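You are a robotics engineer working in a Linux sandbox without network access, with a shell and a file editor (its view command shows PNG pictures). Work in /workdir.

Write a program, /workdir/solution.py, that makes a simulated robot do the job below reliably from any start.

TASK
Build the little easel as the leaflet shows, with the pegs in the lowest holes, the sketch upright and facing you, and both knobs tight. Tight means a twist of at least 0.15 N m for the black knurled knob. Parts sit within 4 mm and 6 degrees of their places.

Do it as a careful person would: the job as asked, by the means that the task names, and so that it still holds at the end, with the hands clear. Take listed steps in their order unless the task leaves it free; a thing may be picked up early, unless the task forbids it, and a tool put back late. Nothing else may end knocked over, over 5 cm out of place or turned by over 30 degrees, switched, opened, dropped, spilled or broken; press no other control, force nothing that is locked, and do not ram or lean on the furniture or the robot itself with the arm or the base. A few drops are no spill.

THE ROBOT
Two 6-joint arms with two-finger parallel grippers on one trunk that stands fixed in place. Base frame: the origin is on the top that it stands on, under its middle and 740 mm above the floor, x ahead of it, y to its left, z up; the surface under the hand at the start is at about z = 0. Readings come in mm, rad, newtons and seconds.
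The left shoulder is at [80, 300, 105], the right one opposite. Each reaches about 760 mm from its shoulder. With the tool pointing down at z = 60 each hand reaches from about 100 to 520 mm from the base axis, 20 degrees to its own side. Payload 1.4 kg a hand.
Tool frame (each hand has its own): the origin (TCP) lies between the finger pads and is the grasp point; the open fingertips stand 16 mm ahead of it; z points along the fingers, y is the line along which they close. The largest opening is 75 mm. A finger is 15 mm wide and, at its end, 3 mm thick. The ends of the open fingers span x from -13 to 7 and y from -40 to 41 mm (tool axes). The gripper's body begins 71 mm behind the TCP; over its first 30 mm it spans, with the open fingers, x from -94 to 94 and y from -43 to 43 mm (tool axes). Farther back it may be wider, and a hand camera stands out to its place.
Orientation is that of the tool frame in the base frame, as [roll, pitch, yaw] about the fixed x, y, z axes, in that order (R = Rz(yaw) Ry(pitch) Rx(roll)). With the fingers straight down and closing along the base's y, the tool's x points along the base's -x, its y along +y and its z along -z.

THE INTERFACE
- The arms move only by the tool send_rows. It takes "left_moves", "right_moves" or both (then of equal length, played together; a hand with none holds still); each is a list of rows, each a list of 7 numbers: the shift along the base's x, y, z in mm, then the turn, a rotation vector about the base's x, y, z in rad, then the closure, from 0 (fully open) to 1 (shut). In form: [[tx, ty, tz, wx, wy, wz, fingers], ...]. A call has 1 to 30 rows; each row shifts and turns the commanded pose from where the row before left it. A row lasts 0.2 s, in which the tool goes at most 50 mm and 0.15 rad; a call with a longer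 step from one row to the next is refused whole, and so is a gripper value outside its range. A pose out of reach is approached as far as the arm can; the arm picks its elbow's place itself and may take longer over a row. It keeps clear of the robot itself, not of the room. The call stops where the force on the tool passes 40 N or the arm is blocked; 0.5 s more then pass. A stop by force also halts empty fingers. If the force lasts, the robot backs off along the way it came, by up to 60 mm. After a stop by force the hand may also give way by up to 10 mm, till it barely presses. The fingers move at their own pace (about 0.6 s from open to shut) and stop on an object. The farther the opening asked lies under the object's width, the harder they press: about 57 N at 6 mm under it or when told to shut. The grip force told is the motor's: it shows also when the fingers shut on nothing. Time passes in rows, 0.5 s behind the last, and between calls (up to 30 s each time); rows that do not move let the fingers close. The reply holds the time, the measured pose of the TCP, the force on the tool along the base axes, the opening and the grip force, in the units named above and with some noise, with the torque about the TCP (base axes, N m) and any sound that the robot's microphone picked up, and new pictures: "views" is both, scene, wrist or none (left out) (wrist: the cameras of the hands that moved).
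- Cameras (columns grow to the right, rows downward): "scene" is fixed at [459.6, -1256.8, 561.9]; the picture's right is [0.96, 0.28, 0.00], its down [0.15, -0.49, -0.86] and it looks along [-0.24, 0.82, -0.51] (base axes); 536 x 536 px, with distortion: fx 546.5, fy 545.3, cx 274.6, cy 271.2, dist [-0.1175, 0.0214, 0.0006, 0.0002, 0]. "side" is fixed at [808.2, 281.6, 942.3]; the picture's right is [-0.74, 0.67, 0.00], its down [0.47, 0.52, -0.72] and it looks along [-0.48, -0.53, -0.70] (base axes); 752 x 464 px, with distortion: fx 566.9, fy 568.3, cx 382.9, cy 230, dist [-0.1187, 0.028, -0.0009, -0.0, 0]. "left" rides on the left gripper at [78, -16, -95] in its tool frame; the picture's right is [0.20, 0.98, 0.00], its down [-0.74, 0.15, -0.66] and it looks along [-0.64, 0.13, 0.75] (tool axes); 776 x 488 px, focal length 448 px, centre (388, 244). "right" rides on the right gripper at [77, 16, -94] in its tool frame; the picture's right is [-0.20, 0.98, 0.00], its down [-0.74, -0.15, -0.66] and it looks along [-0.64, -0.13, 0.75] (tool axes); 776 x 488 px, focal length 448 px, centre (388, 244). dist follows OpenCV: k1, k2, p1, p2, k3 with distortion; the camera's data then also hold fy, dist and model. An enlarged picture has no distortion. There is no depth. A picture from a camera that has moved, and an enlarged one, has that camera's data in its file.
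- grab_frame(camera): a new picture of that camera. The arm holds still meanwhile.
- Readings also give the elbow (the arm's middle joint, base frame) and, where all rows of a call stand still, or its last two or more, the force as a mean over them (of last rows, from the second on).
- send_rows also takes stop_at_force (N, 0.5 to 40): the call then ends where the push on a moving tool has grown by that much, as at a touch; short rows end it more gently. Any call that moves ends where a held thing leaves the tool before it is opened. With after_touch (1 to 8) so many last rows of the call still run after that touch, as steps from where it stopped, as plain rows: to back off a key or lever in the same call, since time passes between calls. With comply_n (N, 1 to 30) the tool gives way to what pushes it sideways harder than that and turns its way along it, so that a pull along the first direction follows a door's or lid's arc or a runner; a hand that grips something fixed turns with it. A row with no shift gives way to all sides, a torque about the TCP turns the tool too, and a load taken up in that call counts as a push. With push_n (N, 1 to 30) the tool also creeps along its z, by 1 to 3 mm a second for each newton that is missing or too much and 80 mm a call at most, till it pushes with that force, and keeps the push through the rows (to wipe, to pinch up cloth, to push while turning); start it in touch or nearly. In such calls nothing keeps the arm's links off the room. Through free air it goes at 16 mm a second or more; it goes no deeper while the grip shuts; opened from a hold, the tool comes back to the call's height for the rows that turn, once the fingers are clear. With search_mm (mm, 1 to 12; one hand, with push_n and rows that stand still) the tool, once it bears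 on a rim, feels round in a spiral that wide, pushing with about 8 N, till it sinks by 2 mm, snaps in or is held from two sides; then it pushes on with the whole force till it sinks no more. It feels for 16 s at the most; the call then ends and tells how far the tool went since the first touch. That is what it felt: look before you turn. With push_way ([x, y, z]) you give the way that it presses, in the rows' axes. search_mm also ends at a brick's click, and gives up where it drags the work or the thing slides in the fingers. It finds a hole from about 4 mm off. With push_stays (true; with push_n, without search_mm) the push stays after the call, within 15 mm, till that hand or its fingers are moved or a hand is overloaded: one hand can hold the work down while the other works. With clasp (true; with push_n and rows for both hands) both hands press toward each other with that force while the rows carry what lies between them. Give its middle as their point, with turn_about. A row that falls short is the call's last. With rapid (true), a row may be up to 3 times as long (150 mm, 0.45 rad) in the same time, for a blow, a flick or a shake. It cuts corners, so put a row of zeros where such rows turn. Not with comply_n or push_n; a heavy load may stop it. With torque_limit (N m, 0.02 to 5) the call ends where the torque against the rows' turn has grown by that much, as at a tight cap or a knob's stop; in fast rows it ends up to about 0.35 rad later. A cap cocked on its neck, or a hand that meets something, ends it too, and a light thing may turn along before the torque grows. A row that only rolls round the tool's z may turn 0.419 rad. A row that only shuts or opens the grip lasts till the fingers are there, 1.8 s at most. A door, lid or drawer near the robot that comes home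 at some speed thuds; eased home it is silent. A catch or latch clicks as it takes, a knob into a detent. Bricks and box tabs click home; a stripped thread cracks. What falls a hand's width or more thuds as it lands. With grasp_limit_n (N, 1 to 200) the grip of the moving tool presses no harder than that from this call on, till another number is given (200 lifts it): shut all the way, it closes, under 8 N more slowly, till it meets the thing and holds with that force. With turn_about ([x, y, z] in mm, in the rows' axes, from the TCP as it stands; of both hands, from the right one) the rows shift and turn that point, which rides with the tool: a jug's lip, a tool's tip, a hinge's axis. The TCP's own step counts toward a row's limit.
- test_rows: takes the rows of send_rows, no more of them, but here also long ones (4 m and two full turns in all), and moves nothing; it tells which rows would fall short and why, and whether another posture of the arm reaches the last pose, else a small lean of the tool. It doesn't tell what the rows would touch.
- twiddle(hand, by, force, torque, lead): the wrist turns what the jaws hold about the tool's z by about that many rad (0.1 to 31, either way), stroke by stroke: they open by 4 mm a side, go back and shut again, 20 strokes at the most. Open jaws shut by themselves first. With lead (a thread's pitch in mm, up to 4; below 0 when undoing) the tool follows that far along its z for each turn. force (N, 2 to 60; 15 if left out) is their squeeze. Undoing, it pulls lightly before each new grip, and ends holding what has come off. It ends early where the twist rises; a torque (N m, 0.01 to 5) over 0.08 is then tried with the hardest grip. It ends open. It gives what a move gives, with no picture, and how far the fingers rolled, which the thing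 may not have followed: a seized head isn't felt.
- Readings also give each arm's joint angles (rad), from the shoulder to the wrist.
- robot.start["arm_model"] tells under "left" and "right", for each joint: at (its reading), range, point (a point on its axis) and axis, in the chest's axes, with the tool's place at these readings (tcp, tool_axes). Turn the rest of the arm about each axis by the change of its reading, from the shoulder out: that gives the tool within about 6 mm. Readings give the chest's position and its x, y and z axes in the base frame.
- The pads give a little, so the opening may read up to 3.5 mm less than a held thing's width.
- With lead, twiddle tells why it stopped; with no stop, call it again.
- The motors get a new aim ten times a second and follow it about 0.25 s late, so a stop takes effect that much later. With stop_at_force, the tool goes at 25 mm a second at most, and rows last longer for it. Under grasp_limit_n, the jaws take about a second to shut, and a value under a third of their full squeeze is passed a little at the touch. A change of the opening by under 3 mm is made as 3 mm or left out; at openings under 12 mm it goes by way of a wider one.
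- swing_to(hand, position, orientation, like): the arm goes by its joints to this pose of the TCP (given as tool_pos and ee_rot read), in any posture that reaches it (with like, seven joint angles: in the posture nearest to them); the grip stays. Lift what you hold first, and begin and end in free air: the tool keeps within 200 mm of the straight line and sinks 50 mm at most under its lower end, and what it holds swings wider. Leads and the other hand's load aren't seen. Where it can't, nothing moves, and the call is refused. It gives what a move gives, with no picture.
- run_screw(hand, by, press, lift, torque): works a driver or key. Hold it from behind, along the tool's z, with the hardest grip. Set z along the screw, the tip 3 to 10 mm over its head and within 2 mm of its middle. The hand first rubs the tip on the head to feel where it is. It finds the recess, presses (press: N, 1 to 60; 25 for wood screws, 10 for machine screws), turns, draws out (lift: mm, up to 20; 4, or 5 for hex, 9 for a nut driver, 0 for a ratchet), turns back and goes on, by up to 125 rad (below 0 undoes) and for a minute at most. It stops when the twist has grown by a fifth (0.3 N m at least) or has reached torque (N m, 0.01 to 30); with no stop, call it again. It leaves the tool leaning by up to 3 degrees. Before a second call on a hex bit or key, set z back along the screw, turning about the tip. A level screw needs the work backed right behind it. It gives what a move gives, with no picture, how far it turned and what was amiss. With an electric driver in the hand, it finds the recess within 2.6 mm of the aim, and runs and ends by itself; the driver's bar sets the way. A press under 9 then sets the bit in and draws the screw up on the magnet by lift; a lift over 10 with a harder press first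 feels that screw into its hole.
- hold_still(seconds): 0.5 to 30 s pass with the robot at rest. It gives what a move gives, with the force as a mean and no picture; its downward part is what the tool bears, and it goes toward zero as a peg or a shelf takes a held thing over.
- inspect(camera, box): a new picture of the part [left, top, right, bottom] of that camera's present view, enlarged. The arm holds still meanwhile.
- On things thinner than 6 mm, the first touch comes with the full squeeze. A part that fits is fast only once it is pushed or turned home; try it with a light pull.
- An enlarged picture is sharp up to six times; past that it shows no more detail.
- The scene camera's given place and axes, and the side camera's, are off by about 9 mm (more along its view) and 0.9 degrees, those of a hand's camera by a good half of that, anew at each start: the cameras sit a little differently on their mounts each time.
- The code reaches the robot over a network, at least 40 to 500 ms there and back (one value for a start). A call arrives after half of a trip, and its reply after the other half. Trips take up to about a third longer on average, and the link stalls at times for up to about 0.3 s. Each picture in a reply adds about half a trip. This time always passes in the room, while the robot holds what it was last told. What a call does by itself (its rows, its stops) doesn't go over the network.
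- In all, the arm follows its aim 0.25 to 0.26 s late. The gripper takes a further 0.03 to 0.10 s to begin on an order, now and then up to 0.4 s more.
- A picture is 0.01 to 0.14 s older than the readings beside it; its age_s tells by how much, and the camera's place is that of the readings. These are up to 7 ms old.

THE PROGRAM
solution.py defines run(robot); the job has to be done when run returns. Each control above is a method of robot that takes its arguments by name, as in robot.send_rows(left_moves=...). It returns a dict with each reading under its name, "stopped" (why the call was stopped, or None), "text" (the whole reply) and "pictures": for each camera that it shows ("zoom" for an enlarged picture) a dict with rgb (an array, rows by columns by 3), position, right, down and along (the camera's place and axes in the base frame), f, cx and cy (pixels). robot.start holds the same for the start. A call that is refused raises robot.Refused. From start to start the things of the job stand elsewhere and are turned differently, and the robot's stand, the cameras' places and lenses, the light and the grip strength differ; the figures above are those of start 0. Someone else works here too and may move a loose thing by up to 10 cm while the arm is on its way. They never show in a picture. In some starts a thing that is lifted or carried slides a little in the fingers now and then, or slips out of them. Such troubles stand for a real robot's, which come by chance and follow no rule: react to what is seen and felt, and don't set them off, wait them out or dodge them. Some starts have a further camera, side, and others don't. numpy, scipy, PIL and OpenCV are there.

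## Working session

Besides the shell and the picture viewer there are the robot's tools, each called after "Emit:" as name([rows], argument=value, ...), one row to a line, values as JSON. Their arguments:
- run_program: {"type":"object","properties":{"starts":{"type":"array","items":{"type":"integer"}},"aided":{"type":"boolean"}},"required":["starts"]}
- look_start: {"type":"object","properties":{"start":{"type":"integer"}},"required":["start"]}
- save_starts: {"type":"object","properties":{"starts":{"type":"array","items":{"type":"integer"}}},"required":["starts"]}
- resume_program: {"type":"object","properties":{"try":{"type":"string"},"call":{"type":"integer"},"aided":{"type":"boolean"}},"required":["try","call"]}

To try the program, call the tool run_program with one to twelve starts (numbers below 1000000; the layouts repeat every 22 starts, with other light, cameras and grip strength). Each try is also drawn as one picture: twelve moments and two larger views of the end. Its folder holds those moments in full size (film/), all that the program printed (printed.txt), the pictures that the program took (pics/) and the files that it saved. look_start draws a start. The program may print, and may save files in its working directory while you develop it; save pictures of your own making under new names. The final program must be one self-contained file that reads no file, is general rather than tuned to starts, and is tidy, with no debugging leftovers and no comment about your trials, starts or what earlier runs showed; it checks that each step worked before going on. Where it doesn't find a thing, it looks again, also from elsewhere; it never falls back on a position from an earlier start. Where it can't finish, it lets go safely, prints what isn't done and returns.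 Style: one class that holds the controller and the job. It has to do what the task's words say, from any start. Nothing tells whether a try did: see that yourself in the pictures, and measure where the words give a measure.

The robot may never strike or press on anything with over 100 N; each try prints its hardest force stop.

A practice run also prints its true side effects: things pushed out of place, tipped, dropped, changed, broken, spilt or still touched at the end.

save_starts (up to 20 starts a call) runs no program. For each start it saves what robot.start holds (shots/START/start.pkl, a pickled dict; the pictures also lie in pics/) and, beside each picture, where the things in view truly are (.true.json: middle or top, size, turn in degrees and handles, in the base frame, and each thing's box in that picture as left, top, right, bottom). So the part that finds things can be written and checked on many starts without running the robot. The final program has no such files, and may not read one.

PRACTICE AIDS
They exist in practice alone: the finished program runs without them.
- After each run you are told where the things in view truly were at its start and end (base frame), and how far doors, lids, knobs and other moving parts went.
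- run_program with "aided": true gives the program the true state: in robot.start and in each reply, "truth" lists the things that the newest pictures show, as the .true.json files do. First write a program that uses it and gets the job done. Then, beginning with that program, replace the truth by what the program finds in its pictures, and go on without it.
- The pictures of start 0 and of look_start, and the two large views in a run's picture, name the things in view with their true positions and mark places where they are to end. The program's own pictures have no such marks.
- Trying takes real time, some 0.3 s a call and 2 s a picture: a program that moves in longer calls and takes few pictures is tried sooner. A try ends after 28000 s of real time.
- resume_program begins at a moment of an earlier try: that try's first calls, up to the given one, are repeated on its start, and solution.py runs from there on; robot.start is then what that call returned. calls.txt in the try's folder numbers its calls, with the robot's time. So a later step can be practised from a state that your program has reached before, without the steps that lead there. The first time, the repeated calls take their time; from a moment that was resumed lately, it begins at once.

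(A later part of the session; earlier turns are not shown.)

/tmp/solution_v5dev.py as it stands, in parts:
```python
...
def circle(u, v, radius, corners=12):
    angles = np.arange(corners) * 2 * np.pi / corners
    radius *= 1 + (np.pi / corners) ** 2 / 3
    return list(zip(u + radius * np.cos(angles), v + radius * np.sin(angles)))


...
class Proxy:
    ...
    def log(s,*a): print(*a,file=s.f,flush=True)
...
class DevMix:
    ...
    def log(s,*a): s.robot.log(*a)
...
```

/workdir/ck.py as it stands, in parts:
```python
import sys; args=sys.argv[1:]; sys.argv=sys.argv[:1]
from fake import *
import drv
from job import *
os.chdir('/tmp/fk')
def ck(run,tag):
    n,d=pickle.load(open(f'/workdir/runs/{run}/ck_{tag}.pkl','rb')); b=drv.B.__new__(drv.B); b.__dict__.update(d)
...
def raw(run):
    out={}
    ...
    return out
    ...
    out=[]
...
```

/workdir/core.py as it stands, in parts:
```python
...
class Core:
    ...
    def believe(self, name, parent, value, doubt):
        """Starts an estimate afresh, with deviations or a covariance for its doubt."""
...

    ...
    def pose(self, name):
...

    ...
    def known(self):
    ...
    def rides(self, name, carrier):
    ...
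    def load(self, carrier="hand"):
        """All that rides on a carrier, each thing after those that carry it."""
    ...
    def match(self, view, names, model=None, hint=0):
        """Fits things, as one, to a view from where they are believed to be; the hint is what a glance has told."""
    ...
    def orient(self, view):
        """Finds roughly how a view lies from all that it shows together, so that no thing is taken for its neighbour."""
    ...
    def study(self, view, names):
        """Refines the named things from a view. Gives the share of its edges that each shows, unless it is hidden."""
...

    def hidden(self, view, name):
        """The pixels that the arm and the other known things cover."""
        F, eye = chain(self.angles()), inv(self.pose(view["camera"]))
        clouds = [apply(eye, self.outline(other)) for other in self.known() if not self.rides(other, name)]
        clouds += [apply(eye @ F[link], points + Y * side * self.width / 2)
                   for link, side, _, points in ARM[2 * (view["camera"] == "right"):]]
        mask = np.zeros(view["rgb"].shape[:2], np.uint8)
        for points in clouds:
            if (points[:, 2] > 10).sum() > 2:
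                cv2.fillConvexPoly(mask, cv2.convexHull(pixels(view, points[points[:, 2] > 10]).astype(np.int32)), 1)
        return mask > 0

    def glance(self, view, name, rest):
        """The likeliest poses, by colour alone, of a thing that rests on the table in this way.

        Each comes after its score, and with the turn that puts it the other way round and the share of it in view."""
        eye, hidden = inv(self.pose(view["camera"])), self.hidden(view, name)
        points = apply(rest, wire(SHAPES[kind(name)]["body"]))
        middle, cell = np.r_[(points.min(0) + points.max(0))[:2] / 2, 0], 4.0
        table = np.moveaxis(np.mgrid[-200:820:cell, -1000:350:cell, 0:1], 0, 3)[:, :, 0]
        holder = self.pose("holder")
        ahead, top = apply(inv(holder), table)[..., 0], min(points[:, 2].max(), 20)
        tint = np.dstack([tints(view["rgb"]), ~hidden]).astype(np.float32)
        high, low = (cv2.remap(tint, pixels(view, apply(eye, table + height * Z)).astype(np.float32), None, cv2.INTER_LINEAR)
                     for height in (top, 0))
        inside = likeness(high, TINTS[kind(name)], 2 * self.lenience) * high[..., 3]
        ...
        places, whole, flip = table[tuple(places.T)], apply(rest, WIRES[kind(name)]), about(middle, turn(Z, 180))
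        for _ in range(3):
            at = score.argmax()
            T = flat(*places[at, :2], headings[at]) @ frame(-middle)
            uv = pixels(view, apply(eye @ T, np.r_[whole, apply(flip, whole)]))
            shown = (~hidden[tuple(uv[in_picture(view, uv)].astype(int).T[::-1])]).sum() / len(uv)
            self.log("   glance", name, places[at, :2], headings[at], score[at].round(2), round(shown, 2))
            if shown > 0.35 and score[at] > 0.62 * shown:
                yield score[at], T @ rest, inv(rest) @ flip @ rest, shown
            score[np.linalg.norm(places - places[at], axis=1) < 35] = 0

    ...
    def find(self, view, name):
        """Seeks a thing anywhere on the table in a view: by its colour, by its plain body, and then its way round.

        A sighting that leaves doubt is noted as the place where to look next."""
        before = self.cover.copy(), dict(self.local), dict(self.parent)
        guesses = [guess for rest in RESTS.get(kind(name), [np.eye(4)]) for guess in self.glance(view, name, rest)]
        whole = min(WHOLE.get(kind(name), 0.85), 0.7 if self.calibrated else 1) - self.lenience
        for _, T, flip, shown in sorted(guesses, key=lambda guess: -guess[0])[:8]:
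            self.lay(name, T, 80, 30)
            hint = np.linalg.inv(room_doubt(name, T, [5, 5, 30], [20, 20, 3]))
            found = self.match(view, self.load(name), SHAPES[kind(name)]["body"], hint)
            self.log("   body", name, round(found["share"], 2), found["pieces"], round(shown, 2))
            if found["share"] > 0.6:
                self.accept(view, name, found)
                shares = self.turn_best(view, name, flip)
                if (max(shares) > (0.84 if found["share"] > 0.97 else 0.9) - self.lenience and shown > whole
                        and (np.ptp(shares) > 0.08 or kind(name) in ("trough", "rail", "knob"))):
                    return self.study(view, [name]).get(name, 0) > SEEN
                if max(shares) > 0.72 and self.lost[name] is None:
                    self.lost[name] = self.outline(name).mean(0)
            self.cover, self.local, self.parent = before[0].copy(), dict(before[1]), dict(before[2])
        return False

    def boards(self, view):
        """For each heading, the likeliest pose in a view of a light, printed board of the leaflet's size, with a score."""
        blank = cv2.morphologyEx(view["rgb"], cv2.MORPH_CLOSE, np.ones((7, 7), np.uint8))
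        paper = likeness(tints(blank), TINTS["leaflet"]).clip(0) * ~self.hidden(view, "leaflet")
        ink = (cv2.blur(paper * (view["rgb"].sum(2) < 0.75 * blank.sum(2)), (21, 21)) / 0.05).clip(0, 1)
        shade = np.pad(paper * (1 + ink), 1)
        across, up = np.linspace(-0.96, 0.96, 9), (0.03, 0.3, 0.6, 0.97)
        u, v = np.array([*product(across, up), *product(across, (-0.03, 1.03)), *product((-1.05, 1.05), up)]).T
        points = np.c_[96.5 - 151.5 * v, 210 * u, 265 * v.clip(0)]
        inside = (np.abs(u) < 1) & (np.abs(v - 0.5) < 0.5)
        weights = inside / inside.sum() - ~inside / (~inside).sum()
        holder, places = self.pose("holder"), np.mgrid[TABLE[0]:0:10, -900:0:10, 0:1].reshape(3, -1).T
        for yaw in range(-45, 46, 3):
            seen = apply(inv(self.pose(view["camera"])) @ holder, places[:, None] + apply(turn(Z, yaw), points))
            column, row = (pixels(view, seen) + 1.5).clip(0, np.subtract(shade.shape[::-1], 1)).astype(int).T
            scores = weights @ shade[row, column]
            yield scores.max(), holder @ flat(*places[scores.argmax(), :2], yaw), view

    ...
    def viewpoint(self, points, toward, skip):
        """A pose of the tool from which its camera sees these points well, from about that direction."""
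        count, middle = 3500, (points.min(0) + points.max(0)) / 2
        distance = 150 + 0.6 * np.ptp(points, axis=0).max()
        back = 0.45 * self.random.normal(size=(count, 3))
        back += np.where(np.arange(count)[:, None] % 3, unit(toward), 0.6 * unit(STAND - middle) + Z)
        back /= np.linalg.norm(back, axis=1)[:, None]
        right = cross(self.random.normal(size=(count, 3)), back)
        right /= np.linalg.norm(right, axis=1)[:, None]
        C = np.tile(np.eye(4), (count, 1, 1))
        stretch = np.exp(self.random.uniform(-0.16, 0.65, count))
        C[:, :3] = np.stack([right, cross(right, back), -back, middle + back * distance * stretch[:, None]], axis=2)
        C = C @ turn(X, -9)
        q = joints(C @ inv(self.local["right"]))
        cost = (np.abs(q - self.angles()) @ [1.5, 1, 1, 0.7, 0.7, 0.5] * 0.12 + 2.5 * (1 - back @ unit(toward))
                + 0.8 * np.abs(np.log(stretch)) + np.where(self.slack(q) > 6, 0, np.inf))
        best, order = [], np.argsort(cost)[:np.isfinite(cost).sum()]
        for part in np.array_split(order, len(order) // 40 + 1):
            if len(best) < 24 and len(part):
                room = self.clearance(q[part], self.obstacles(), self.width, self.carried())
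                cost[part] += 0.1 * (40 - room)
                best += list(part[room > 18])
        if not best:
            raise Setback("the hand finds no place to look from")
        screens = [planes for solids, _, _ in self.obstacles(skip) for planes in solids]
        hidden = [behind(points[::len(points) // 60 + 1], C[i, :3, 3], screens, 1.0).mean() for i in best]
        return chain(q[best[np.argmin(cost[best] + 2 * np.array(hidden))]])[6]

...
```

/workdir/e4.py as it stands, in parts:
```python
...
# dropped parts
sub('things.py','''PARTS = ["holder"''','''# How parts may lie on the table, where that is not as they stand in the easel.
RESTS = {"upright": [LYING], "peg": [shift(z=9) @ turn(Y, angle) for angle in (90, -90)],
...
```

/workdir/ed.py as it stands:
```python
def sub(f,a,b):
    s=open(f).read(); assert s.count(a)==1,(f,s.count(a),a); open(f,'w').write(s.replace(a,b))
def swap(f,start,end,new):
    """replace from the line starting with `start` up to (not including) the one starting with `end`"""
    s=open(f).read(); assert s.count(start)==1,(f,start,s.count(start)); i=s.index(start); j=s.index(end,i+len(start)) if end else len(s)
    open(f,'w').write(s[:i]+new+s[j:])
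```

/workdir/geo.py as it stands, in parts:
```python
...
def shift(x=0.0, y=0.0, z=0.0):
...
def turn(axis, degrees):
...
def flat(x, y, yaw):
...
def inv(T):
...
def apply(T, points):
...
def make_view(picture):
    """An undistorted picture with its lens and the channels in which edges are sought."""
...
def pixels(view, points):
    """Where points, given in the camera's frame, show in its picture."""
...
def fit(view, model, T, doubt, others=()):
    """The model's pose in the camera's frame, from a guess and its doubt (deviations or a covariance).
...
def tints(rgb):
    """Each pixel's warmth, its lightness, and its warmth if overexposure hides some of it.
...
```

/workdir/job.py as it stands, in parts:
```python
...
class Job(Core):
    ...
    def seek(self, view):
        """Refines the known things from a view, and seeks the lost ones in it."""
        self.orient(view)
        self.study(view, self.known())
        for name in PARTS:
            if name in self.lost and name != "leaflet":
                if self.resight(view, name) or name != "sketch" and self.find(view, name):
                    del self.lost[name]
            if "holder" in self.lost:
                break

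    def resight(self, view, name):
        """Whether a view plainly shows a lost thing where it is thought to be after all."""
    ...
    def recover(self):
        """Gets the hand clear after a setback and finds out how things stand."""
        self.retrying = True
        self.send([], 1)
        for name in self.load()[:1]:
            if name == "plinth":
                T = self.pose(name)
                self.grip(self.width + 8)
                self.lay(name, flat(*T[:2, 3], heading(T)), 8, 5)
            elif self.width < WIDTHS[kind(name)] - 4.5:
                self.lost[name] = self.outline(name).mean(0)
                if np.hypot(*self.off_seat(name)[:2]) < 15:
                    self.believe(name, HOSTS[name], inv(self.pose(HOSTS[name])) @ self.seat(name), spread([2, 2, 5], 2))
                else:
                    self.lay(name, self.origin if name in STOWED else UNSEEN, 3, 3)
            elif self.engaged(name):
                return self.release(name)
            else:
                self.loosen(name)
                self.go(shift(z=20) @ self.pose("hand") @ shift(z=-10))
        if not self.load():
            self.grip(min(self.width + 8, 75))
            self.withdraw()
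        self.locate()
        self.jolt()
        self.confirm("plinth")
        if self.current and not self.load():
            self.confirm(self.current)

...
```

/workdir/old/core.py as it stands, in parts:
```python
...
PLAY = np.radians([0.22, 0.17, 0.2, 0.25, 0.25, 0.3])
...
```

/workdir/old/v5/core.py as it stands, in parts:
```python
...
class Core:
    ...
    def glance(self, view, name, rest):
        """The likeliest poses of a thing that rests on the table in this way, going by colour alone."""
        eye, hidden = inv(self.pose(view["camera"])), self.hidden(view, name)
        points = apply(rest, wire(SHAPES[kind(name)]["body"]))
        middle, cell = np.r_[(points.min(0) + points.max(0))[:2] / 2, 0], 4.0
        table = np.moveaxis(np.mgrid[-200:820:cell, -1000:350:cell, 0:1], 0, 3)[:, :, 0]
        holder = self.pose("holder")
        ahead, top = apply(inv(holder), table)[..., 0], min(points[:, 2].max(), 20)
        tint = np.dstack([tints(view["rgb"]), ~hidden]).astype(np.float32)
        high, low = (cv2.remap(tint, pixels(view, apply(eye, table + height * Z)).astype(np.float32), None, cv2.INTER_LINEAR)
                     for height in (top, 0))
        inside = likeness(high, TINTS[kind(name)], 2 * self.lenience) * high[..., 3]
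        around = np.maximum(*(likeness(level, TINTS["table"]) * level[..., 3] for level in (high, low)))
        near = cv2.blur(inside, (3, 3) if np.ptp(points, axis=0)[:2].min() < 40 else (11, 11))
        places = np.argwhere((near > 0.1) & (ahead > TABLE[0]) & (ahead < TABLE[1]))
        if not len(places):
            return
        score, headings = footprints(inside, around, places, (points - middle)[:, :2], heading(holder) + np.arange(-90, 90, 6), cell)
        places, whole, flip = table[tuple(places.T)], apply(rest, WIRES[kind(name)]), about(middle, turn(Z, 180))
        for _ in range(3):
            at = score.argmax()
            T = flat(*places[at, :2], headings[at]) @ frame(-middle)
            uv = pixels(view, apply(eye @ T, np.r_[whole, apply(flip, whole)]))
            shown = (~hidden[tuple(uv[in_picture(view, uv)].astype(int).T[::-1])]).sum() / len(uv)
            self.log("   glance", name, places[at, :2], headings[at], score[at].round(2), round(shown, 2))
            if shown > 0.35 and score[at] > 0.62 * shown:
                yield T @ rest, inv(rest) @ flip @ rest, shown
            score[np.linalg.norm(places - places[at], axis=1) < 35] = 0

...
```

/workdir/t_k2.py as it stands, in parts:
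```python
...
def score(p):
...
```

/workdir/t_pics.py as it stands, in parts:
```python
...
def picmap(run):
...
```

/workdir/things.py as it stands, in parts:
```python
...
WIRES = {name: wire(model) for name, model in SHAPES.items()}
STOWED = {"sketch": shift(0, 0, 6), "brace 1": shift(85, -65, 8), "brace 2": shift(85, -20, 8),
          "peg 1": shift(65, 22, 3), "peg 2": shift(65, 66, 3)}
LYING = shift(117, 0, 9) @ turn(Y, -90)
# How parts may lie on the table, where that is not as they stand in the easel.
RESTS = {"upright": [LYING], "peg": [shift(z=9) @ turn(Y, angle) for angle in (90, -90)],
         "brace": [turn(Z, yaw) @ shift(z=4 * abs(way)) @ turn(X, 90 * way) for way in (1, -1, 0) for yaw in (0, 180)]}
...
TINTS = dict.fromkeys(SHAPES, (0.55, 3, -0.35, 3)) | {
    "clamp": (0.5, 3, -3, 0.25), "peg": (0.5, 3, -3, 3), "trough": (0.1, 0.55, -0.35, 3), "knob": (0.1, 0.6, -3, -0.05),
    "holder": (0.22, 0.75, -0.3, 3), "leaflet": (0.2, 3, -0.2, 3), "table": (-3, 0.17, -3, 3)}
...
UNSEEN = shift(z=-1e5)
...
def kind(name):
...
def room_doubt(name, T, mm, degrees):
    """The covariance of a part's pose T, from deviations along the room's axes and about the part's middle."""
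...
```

View /workdir/m.png

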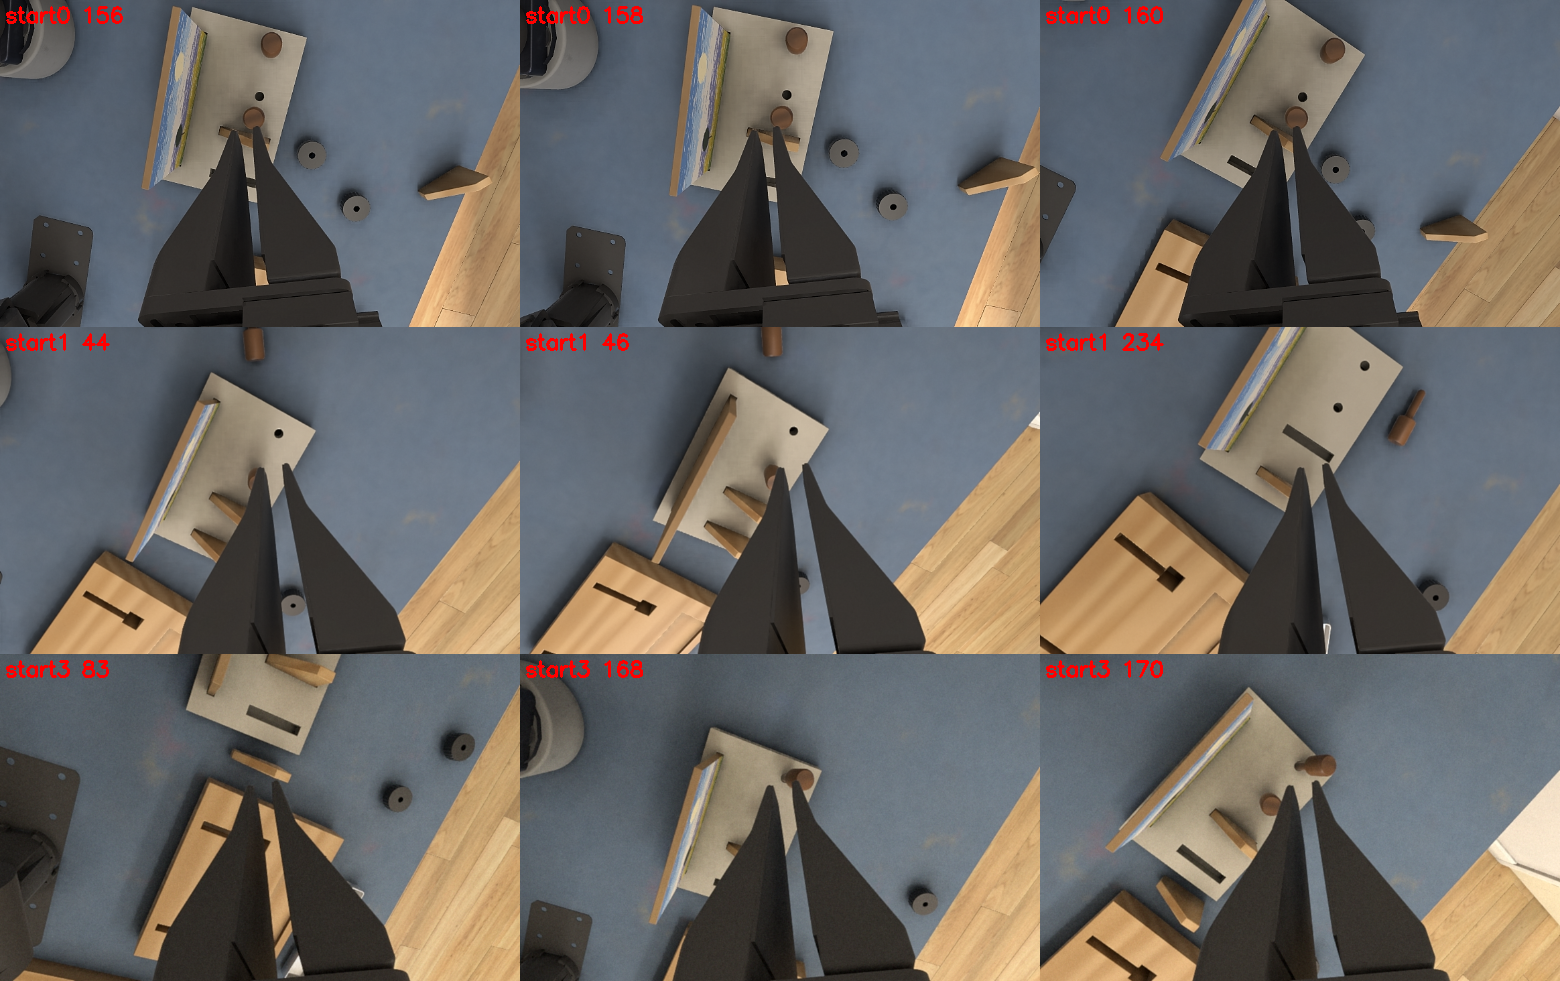

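```bash
cd /workdir && export OMP_NUM_THREADS=1 && sed -n '/^def make_view/,/^def tints/p' geo.py | head -50; python3 - <<'E'
from ed import sub,swap
swap('things.py','# How parts may lie on the table','PARTS = ','''# For a peg or brace that has fallen: its middle, its convex pieces, how it may lie, and how it may stand in the holder.
FALLEN = {"peg": (36 * Z, [WIRES["peg"][WIRES["peg"][:, 2] > 31 - 31 * i] * [1 - 0.55 * i, 1 - 0.55 * i, 1] for i in (0, 1)],
                  [shift(z=9) @ turn(Y, 90)], [shift(z=z) @ turn(Y, lean) for z, lean in ((3, 0), (20, 0), (13, 20), (16, 35))]),
          "brace": (np.array([-20, 0, 19]), [WIRES["brace"]],
                    [shift(z=4 * abs(way)) @ turn(X, 90 * way) for way in (0, 1, -1)], [shift(z=8)])}
''')
sub('core.py','''    def hidden(self, view, name):
        """The pixels that the arm and the other known things cover."""''','''    def hidden(self, view, name, spared=None):
        """The pixels that the arm and the other known things cover."""''')
sub('core.py','''for other in self.known() if not self.rides(other, name)]
        clouds +=''','''for other in self.known() if not self.rides(other, name) and other != spared]
        clouds +=''')
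sub('core.py','''    def glance(self, view, name, rest):
        """The likeliest poses, by colour alone, of a thing that rests on the table in this way.

        Each comes after its score, and with the turn that puts it the other way round and the share of it in view."""
        eye, hidden = inv(self.pose(view["camera"])), self.hidden(view, name)
''','''    def glance(self, view, name):
        """The likeliest poses, by colour alone, of a thing that lies on the table.

        Each comes with the turn that puts it the other way round, and with the share of it that is in view."""
        eye, hidden = inv(self.pose(view["camera"])), self.hidden(view, name)
        rest = LYING if kind(name) == "upright" else np.eye(4)
''')
sub('core.py','yield score[at], T @ rest,','yield T @ rest,')
sub('core.py','''        guesses = [guess for rest in RESTS.get(kind(name), [np.eye(4)]) for guess in self.glance(view, name, rest)]
''','')
sub('core.py','for _, T, flip, shown in sorted(guesses, key=lambda guess: -guess[0])[:8]:','for T, flip, shown in list(self.glance(view, name)):')
sub('core.py','''    def boards(self, view):''','''    def patches(self, view, name):
        """The poses of a fallen peg or brace that may explain a warm patch in a view, each after how well it covers it."""
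        middle, pieces, lying, stuck = FALLEN[kind(name)]
        camera, warmth, shown = self.pose(view["camera"]), tints(view["rgb"])[..., 0], ~self.hidden(view, name, "holder")
        holder = warmth[shown & self.hidden(view, name)]
        warm = shown & (warmth > max(0.5, np.median(holder) + 0.15 if len(holder) > 500 else 0))
        _, labels, sizes, centres = cv2.connectedComponentsWithStats(cv2.morphologyEx(np.uint8(warm), cv2.MORPH_OPEN, np.ones((5, 5))))
        rests = [(T, False) for T in lying] + [(T, True) for T in [*(shift(z=20) @ lying), *stuck]]
        for label, (area, centre) in list(enumerate(zip(sizes[:, 4], centres)))[1:]:
            ray, patch = camera[:3, :3] @ np.r_[(centre - view["centre"]) / view["f"], 1], labels == label
            if ray[2] > -0.2 or not 150 < area * (camera[2, 3] / ray[2] / view["f"]) ** 2 < 3000:
                continue
            for (rest, raised), yaw in product(rests, range(0, 360, 15)):
                at = camera[:3, 3] + ray * (apply(rest, middle)[2] - camera[2, 3]) / ray[2]
                beyond = (np.abs(apply(inv(self.pose("holder")), at)[:2] - [40, 0]) - [55, 85]).max()
                if beyond < 12 if raised else beyond > 0:
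                    T, mask = flat(*at[:2], yaw) @ shift(*-apply(rest, middle)[:2]) @ rest, np.zeros(patch.shape, np.uint8)
                    for points in pieces:
                        cv2.fillConvexPoly(mask, cv2.convexHull(pixels(view, apply(inv(camera) @ T, points)).astype(np.int32)), 1)
                    common = np.count_nonzero(mask & patch)
                    yield common / (area + np.count_nonzero(mask & shown) / 2 + np.count_nonzero(mask) / 2 - common), T, raised

    def find_fallen(self, view, name):
        """Seeks a fallen peg or brace in a view, on the table or on the holder."""
        before = self.cover.copy(), dict(self.local), dict(self.parent)
        guesses = sorted(self.patches(view, name), key=lambda guess: -guess[0])[:6]
        fits = []
        for overlap, T, raised in guesses:
            if overlap > 0.6 - self.lenience:
                doubt = room_doubt(name, T, [4, 4, 3 if raised else 0.3], [5, 5, 6] if raised else [0.1, 0.1, 6])
                self.believe(name, None, T, doubt)
                fits.append((self.match(view, [name])["share"] + overlap, T, doubt))
                self.log("   patch", name, T[:3, 3], T[:3, 2], round(overlap, 2), round(fits[-1][0] - overlap, 2))
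        merit, *guess = max(fits, key=lambda fit: fit[0], default=(0,))
        if merit > 1.5 - self.lenience:
            self.believe(name, None, *guess)
            if self.study(view, [name]).get(name, 0) > 0.75:
                return True
        if fits:
            self.lost[name] = guess[0][:3, 3]
        self.cover, self.local, self.parent = before
        return False

    def boards(self, view):''')
sub('job.py','''                if self.resight(view, name) or name != "sketch" and self.find(view, name):''','''                find = self.find_fallen if kind(name) in FALLEN else self.find
                if self.resight(view, name) or name != "sketch" and find(view, name):''')
sub('job.py','self.origin if name in STOWED else UNSEEN','self.origin if name == "sketch" else UNSEEN')
sub('core.py','C = C @ turn(X, -9)','C = C @ turn(X, -15 if self.lost else -9)')
sub('things.py','''"clamp": (0.5, 3, -3, 0.25), "peg": (0.5, 3, -3, 3), ''','''"clamp": (0.5, 3, -3, 0.25), ''')
E
cat > t_fallen.py <<'E'
from ck import *
import json
from t_pics import picmap
def view_at(b,run,n,m):
    d=json.load(open(m[n][:-3]+'json')); d['rgb']=cv2.imread(m[n])[:,:,::-1].copy()
    v=make_view(d)|{'camera':'right'}; b.reading=v['pose']@inv(b.mount); return v
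cases=[('032_start0','lostpeg1','peg 1',[156,158,160,162,164,167,171,185,187],(246,-26,48),{}),
('032_start1','lostpeg2','peg 2',[44,46,48,50,52,54,56],(230,156,9),{}),
('032_start1','lostpeg1','peg 1',[234,236,238,240,242],(358,75,9),{}),
('032_start3','lostpeg2','peg 2',[168,170,172,174,176,178],(250,41,40),{}),
('032_start3','cal','brace 1',[83,85,104,109,121,123],(248,-136,23),{}),
('032_start0','cal','brace 1',[79,81,85],(245,-140,4),{}),
('032_start1','cal','brace 2',[129,131,133,135],(290,0,31),{}),
('032_start2','cal','peg 1',[141,143,145],(295,42,31),{})]
for run,tag,name,ns,true,_ in cases[int(args[0])::2]:
    m=picmap(run); R=raw(run); print(run,name,true)
    for n in ns:
        if n not in m: continue
        b=ck(run,tag); b.lenience=0; b.trace=lambda *a:None; b.lost={name:None}; b.believe(name,None,UNSEEN,np.ones(6))
        b.width=R[max(k for k in R if k<=n and R[k][0]=='send_rows')][2]['right_gripper_width']
        v=view_at(b,run,n,m); b.cover[b.slot['play'],b.slot['play']]=np.diag(PLAY**2)*2
        b.orient(v); b.study(v,b.known()); L=[]; b.log=lambda *a:L.append(a[-2:]); t=time.time()
        ok=b.find_fallen(v,name)
        print('  ',n,ok,(apply(b.pose(name),centre(kind(name)))-true).round(1) if ok else b.lost[name],b.pose(name)[:3,2].round(2),[tuple(map(float,l)) for l in L[:4]],'%.1fs'%(time.time()-t))
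E
(python3 t_fallen.py 0 > /tmp/a.txt 2>&1 & python3 t_fallen.py 1 > /tmp/b.txt 2>&1; wait); cat /tmp/a.txt /tmp/b.txt
```

```text
def make_view(picture):
    """An undistorted picture with its lens and the channels in which edges are sought."""
    rgb = np.ascontiguousarray(picture["rgb"])
    f, centre = picture["f"], np.array([picture["cx"], picture["cy"]], float) - 0.5
    if picture.get("dist") is not None and np.any(picture["dist"]):
        given = np.array([[f, 0, centre[0]], [0, picture.get("fy", f), centre[1]], [0, 0, 1]])
        wanted = np.array([[f, 0, centre[0]], [0, f, centre[1]], [0, 0, 1]])
        rgb = cv2.undistort(rgb, given, np.array(picture["dist"], float), None, wanted)
    soft = cv2.GaussianBlur(rgb.astype(np.float32), (0, 0), 0.7)
    red, green, blue = np.moveaxis(np.sqrt(soft / np.percentile(soft[::4, ::4, 1], 90) + 0.05), 2, 0)
    channels = np.dstack([(red + green + blue) / 3, 1.2 * (red - blue)]).astype(np.float32)
    grain = np.median(np.linalg.norm(channels[::3, 2:] - channels[::3, :-2], axis=2)) / 2
    return {"rgb": rgb, "channels": channels, "grain": 0.005 + 1.5 * grain, "f": f, "centre": centre,
            "pose": camera_pose(picture)}


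def pixels(view, points):
    """Where points, given in the camera's frame, show in its picture."""
    return points[..., :2] / np.maximum(points[..., 2:], 1.0) * view["f"] + view["centre"]


def in_picture(view, uv, margin=0):
    height, width = view["rgb"].shape[:2]
    return (uv >= margin).all(-1) & (uv[..., 0] < width - 1 - margin) & (uv[..., 1] < height - 1 - margin)


def behind(points, eye, solids, inset):
    """Which points lie behind one of the convex solids, seen from the eye."""
    covered = np.zeros(len(points), bool)
    for planes in solids:
        room = planes[:, 3] - inset - planes[:, :3] @ eye
        rate = (points - eye) @ planes[:, :3].T
        at = room / np.where(np.abs(rate) < 1e-9, 1e-9, rate)
        covered |= np.where(rate < 0, at, 0).max(1) < np.where(rate >= 0, at, 1).min(1).clip(None, 1)
    return covered


def visible_pieces(view, model, T, others=(), size=12.0):
    """Short pieces of the model's edges that the picture should show: middle, half span, darker side."""
    eye = inv(T)[:3, 3]
    edges = np.array(model["edges"]).reshape(-1, 5, 3)
    sight = eye - (edges[:, 0] + edges[:, 1]) / 2
    sight /= np.linalg.norm(sight, axis=1)[:, None]
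    edges = list(edges[np.maximum((sight * edges[:, 2]).sum(1), (sight * edges[:, 3]).sum(1)) > 0.08])
    for base, axis, radius, length in model["rods"]:
        out = eye - base - axis * ((eye - base) @ axis)
        ratio = min(radius / np.linalg.norm(out), 1.0)
        for side in (-1, 1):
            a = base + radius * (ratio * unit(out) + side * np.sqrt(1 - ratio ** 2) * cross(axis, unit(out)))
            edges.append(np.array([a, a + axis * length, 0 * a, 0 * a, 0 * a]))
032_start0 peg 1 (246, -26, 48)
   156 True [-4.6  2.1 -0.5] [0.01 0.02 1.  ] [(0.74, 0.81), (0.74, 0.75), (0.74, 0.75), (0.74, 0.75)] 0.7s
   158 True [-4.5  2.4 -0.5] [-0.    0.01  1.  ] [(0.73, 0.81), (0.73, 0.81), (0.73, 0.81), (0.73, 0.81)] 0.8s
   160 True [-4.   2.6 -0.4] [-0.01 -0.01  1.  ] [(0.72, 0.8), (0.72, 0.8), (0.72, 0.8), (0.72, 0.73)] 0.7s
   162 False None [0. 0. 1.] [] 0.2s
   164 True [-1.1 12.5 -7.9] [-0.08 -0.28  0.96] [(0.65, 0.0), (0.6, 1.0)] 0.5s
   167 False None [0. 0. 1.] [] 0.1s
   171 True [-3.7  2.8 -0.5] [-0.  0.  1.] [(0.61, 1.0), (0.61, 1.0), (0.61, 1.0), (0.61, 1.0)] 0.8s
   185 True [ 6.1  5.4 -7.4] [-0.28 -0.08  0.96] [(0.61, 1.0)] 0.3s
   187 False None [0. 0. 1.] [] 0.2s
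032_start1 peg 1 (358, 75, 9)
   234 False None [0. 0. 1.] [] 0.1s
   236 False None [0. 0. 1.] [] 0.1s
   238 False None [0. 0. 1.] [] 0.1s
   240 False None [0. 0. 1.] [] 0.2s
   242 True [-7.3  2.2 -0. ] [ 0.09 -1.   -0.  ] [(0.6, 0.92)] 0.4s
032_start3 brace 1 (248, -136, 23)
   83 True [-1.1  1.1  0. ] [-0. -0.  1.] [(0.83, 0.9), (0.72, 0.75)] 0.4s
   85 False None [0. 0. 1.] [] 0.3s
   104 False [ 251.71 -146.71    0.  ] [0. 0. 1.] [(0.67, 0.12), (0.63, 0.45), (0.61, 0.37)] 0.3s
   109 True [-1.1  1.  -0. ] [-0. -0.  1.] [(0.78, 1.0)] 0.3s
   121 True [-1.4  1.2  0. ] [ 0. -0.  1.] [(0.81, 0.82), (0.74, 0.67)] 0.4s
   123 True [-1.3  1.2  0. ] [ 0. -0.  1.] [(0.8, 0.91), (0.69, 0.6), (0.61, 0.76)] 0.4s
032_start1 brace 2 (290, 0, 31)
   129 True [-13.6 -12.5  11.6] [ 0.01 -0.    1.  ] [(0.86, 1.0), (0.84, 1.0), (0.71, 0.71), (0.7, 0.73)] 0.6s
   131 True [-13.9 -11.9  11.2] [0.01 0.01 1.  ] [(0.84, 0.95), (0.84, 1.0), (0.72, 1.0), (0.71, 1.0)] 0.6s
   133 True [-14.3 -12.   12.3] [ 0.02 -0.02  1.  ] [(0.87, 0.94), (0.85, 1.0), (0.72, 0.5), (0.71, 0.47)] 0.6s
   135 True [ 250.5 -523.1  -27. ] [-0.69  0.73 -0.  ] [(0.72, 0.56), (0.72, 0.76), (0.69, 0.85), (0.68, 0.75)] 0.5s
032_start1 peg 2 (230, 156, 9)
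   44 False None [0. 0. 1.] [] 0.1s
   46 False None [0. 0. 1.] [] 0.1s
   48 False None [0. 0. 1.] [] 0.2s
   50 False None [0. 0. 1.] [] 0.1s
   52 False None [0. 0. 1.] [] 0.1s
   54 False None [0. 0. 1.] [] 0.3s
   56 False None [0. 0. 1.] [] 0.1s
032_start3 peg 2 (250, 41, 40)
   168 False None [0. 0. 1.] [] 0.2s
   170 False None [0. 0. 1.] [] 0.2s
   172 False None [0. 0. 1.] [] 0.2s
   174 False None [0. 0. 1.] [] 0.3s
   176 False None [0. 0. 1.] [] 0.2s
   178 False None [0. 0. 1.] [] 0.2s
032_start0 brace 1 (245, -140, 4)
   79 True [ -0.6 -11.9   0. ] [ 0.25 -0.97  0.  ] [(0.74, 1.0), (0.74, 0.7), (0.72, 1.0), (0.7, 0.78)] 0.6s
   81 False None [0. 0. 1.] [] 0.2s
   85 True [ -0.6 -12.    0. ] [ 0.25 -0.97 -0.  ] [(0.78, 0.93), (0.78, 0.5), (0.76, 0.93), (0.75, 0.59)] 0.6s
032_start2 peg 1 (295, 42, 31)
   143 False None [0. 0. 1.] [] 0.2s
   145 False None [0. 0. 1.] [] 0.3s
```

```bash
cd /workdir && export OMP_NUM_THREADS=1 && cat > t_f2.py <<'E'
import sys; sys.argv=['x','99']
exec(open('/workdir/t_fallen.py').read())
print([ (len(p),p.min(0),p.max(0)) for p in FALLEN['peg'][1]])
ims=[]
for run,tag,name,n in (('032_start1','lostpeg1','peg 1',234),('032_start3','lostpeg2','peg 2',170),('032_start1','lostpeg2','peg 2',50),('032_start2','cal','peg 1',143)):
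    m=picmap(run); R=raw(run)
    b=ck(run,tag); b.lenience=0; b.trace=lambda *a:None; b.lost={name:None}; b.believe(name,None,UNSEEN,np.ones(6))
    b.width=R[max(k for k in R if k<=n and R[k][0]=='send_rows')][2]['right_gripper_width']
    v=view_at(b,run,n,m); b.cover[b.slot['play'],b.slot['play']]=np.diag(PLAY**2)*2
    b.orient(v); b.study(v,b.known())
    w=tints(v['rgb'])[...,0]; shown=~b.hidden(v,name,'holder'); h=w[shown&b.hidden(v,name)]; print(np.median(h),np.percentile(h,[10,90,98]))
    im=v['rgb'].copy(); im[~shown]//=3; im[shown&(w>max(.5,np.median(h)+.15))]=(255,0,255)
    g=sorted(b.patches(v,name),key=lambda g:-g[0])[:3]; print([round(x[0],2) for x in g])
    for x in g[:1]:
        for p in FALLEN['peg'][1]: cv2.polylines(im,[cv2.convexHull(pixels(v,apply(inv(b.pose('right'))@x[1],p)).astype(np.int32))],True,(0,255,0))
    ims.append(im)
cv2.imwrite('/workdir/m.png',np.vstack([np.hstack(ims[:2]),np.hstack(ims[2:])])[:,:,::-1])
E
python3 t_f2.py
```

```text
[(19, array([-7.55, -7.55, 38.43]), array([ 7.55,  7.55, 55.  ])), (40, array([-4.1, -4.1,  1.7]), array([ 4.1,  4.1, 55. ]))]
0.42556285858154297 [0.4  0.46 0.48]
[np.float64(0.59), np.float64(0.47), np.float64(0.44)]
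0.4282107353210449 [0.4  0.45 0.76]
[np.float64(0.57), np.float64(0.57), np.float64(0.57)]
0.4290785789489746 [0.37 0.45 0.48]
[np.float64(0.46), np.float64(0.45), np.float64(0.44)]
0.41639232635498047 [0.36 0.44 0.84]
[np.float64(0.5), np.float64(0.41), np.float64(0.41)]
```

View /workdir/m.png

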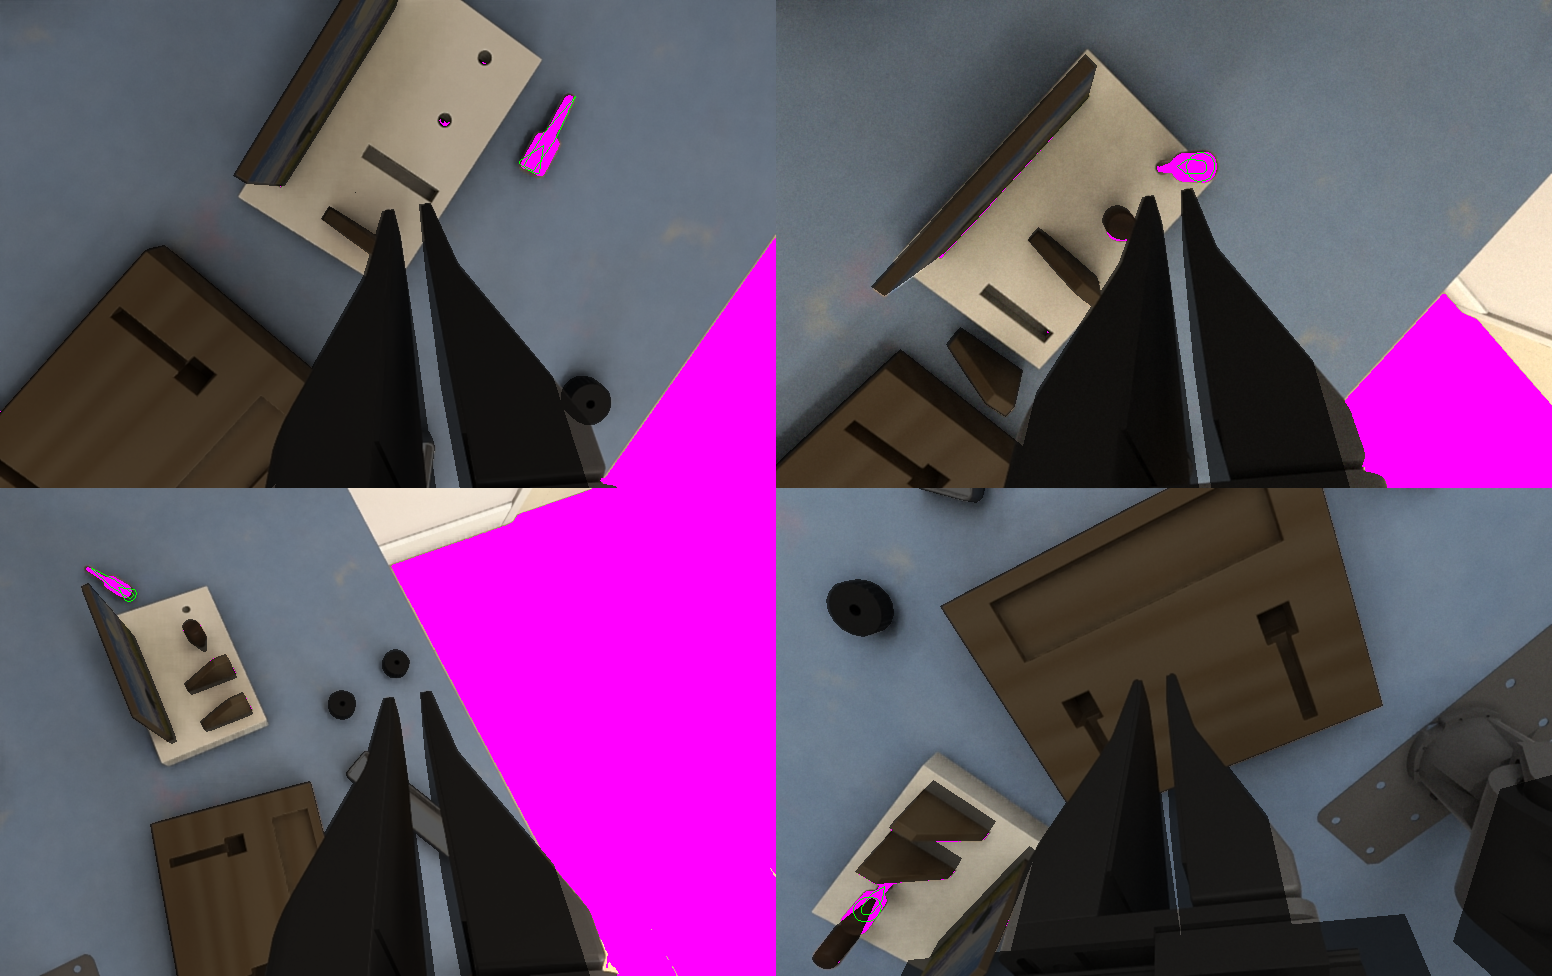

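```bash
cd /workdir && export OMP_NUM_THREADS=1 && python3 - <<'E'
from ed import sub,swap
sub('things.py','''[WIRES["peg"][WIRES["peg"][:, 2] > 31 - 31 * i] * [1 - 0.55 * i, 1 - 0.55 * i, 1] for i in (0, 1)]''','''[np.array([(*xy, z) for xy in circle(0, 0, radius, 12) for z in (31, end)]) for radius, end in ((9, 55), (4, 0))]''')
sub('core.py','''                    for points in pieces:
                        cv2.fillConvexPoly(mask, cv2.convexHull(pixels(view, apply(inv(camera) @ T, points)).astype(np.int32)), 1)
''','''                    for points in pieces:
                        seen = apply(inv(camera), apply(T, points).clip([-1e4, -1e4, 20 * raised]))
                        cv2.fillConvexPoly(mask, cv2.convexHull(np.int32(pixels(view, seen) + 0.5)), 1)
''')
sub('core.py','''            if ray[2] > -0.2 or not 150 < area * (camera[2, 3] / ray[2] / view["f"]) ** 2 < 3000:
                continue
''','''            cut = patch[[0, -1]].any() or patch[:, [0, -1]].any()
            if cut or ray[2] > -0.2 or not 150 < area * (camera[2, 3] / ray[2] / view["f"]) ** 2 < 3000:
                continue
''')
sub('core.py','merit > 1.5 - self.lenience','merit > 1.6 - self.lenience')
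E
(python3 t_fallen.py 0 > /tmp/a.txt 2>&1 & python3 t_fallen.py 1 > /tmp/b.txt 2>&1; wait); cat /tmp/a.txt /tmp/b.txt
```

```text
032_start0 peg 1 (246, -26, 48)
   156 True [ -4.6   1.8 -16.9] [-0.02  0.01  1.  ] [(0.89, 0.81), (0.89, 0.81), (0.89, 0.75), (0.89, 0.81)] 0.7s
   158 True [ -4.5   2.  -16.7] [-0.02  0.    1.  ] [(0.89, 0.81), (0.89, 0.82), (0.89, 0.81), (0.89, 0.81)] 0.7s
   160 True [ -3.5   2.3 -16.7] [0.01 0.01 1.  ] [(0.88, 0.87), (0.88, 0.93), (0.88, 0.8), (0.88, 0.87)] 0.6s
   162 False [237.05 -12.9    3.  ] [0. 0. 1.] [(0.76, 0.8), (0.76, 0.79), (0.76, 0.8), (0.76, 0.8)] 0.6s
   164 True [-1.1 12.5 -7.9] [-0.08 -0.28  0.96] [(0.85, 0.89), (0.83, 1.0), (0.83, 0.75), (0.83, 0.91)] 0.8s
   167 False None [0. 0. 1.] [] 0.1s
   171 False [254.07 -23.48   3.  ] [0. 0. 1.] [(0.7, 0.74), (0.7, 0.86), (0.7, 0.7), (0.7, 0.74)] 0.6s
   185 True [ 6.1  5.4 -7.4] [-0.28 -0.08  0.96] [(0.8, 1.0), (0.74, 0.93), (0.73, 0.84), (0.73, 0.85)] 0.7s
   187 False [241.09  -7.02  13.  ] [0. 0. 1.] [(0.85, 0.75), (0.83, 0.72), (0.81, 0.71), (0.81, 0.71)] 0.6s
032_start1 peg 1 (358, 75, 9)
   234 True [-7.6  2.1 -0. ] [ 0.1 -1.   0. ] [(0.71, 0.98), (0.63, 0.98)] 0.4s
   236 True [-7.7  2.1 -0. ] [ 0.09 -1.   -0.  ] [(0.68, 0.95), (0.62, 0.95)] 0.2s
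   238 True [-7.7  2.1 -0. ] [ 0.1 -1.   0. ] [(0.65, 1.0)] 0.2s
   240 False None [0. 0. 1.] [] 0.2s
   242 False [351.51 106.33   9.  ] [0. 0. 1.] [(0.66, 0.92), (0.61, 0.88)] 0.3s
032_start3 brace 1 (248, -136, 23)
   83 True [-1.1  1.1  0. ] [-0. -0.  1.] [(0.82, 0.9), (0.72, 0.75)] 0.3s
   85 False None [0. 0. 1.] [] 0.1s
   104 False [ 251.71 -146.71    0.  ] [0. 0. 1.] [(0.65, 0.12), (0.62, 0.45), (0.61, 0.37)] 0.3s
   109 True [-1.1  1.  -0. ] [-0. -0.  1.] [(0.79, 1.0)] 0.5s
   121 True [-1.4  1.2  0. ] [ 0. -0.  1.] [(0.83, 0.82), (0.73, 0.67)] 0.3s
   123 True [-1.3  1.2  0. ] [ 0. -0.  1.] [(0.83, 0.91), (0.71, 0.6), (0.62, 0.76)] 0.4s
032_start1 brace 2 (290, 0, 31)
   129 True [-13.6 -12.5  11.6] [ 0.01 -0.    1.  ] [(0.87, 1.0), (0.73, 1.0), (0.7, 0.71), (0.68, 1.0)] 0.5s
   131 True [-13.9 -11.9  11.2] [0.01 0.01 1.  ] [(0.87, 1.0), (0.73, 1.0), (0.73, 1.0), (0.7, 0.95)] 0.5s
   133 True [-14.3 -12.   12.3] [ 0.02 -0.02  1.  ] [(0.85, 1.0), (0.75, 0.94), (0.7, 0.5), (0.7, 0.47)] 0.6s
   135 False None [0. 0. 1.] [] 0.0s
032_start1 peg 2 (230, 156, 9)
   44 False None [0. 0. 1.] [] 0.1s
   46 False None [0. 0. 1.] [] 0.1s
   48 False None [0. 0. 1.] [] 0.1s
   50 False None [0. 0. 1.] [] 0.1s
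   52 False None [0. 0. 1.] [] 0.0s
   54 False None [0. 0. 1.] [] 0.2s
   56 False None [0. 0. 1.] [] 0.1s
032_start3 peg 2 (250, 41, 40)
   168 True [21.8  3.5 -0.6] [-0.28  0.13  0.95] [(0.71, 0.93), (0.69, 0.79), (0.67, 0.85), (0.67, 0.76)] 0.5s
   170 True [8.8 1.5 7.4] [0.13 0.11 0.99] [(0.79, 0.79), (0.79, 0.8), (0.79, 0.76), (0.79, 0.79)] 0.6s
   172 False [261.4   44.33  20.  ] [0. 0. 1.] [(0.79, 0.65), (0.79, 0.57), (0.79, 0.58), (0.79, 0.65)] 0.5s
   174 False [251.18  36.57  13.  ] [0. 0. 1.] [(0.71, 0.88), (0.71, 0.86), (0.7, 0.62), (0.69, 0.81)] 0.7s
   176 False [260.31  42.15  20.  ] [0. 0. 1.] [(0.77, 0.8), (0.77, 0.68), (0.77, 0.76), (0.77, 0.8)] 0.4s
   178 False None [0. 0. 1.] [] 0.2s
032_start0 brace 1 (245, -140, 4)
   79 True [ -0.6 -11.9   0. ] [ 0.25 -0.97  0.  ] [(0.76, 1.0), (0.74, 0.7), (0.72, 1.0), (0.71, 0.78)] 0.4s
   81 False None [0. 0. 1.] [] 0.0s
   85 True [ -0.6 -12.    0. ] [ 0.25 -0.97 -0.  ] [(0.79, 0.93), (0.78, 0.5), (0.77, 0.93), (0.75, 0.59)] 0.4s
032_start2 peg 1 (295, 42, 31)
   143 False None [0. 0. 1.] [] 0.1s
   145 False None [0. 0. 1.] [] 0.2s
```

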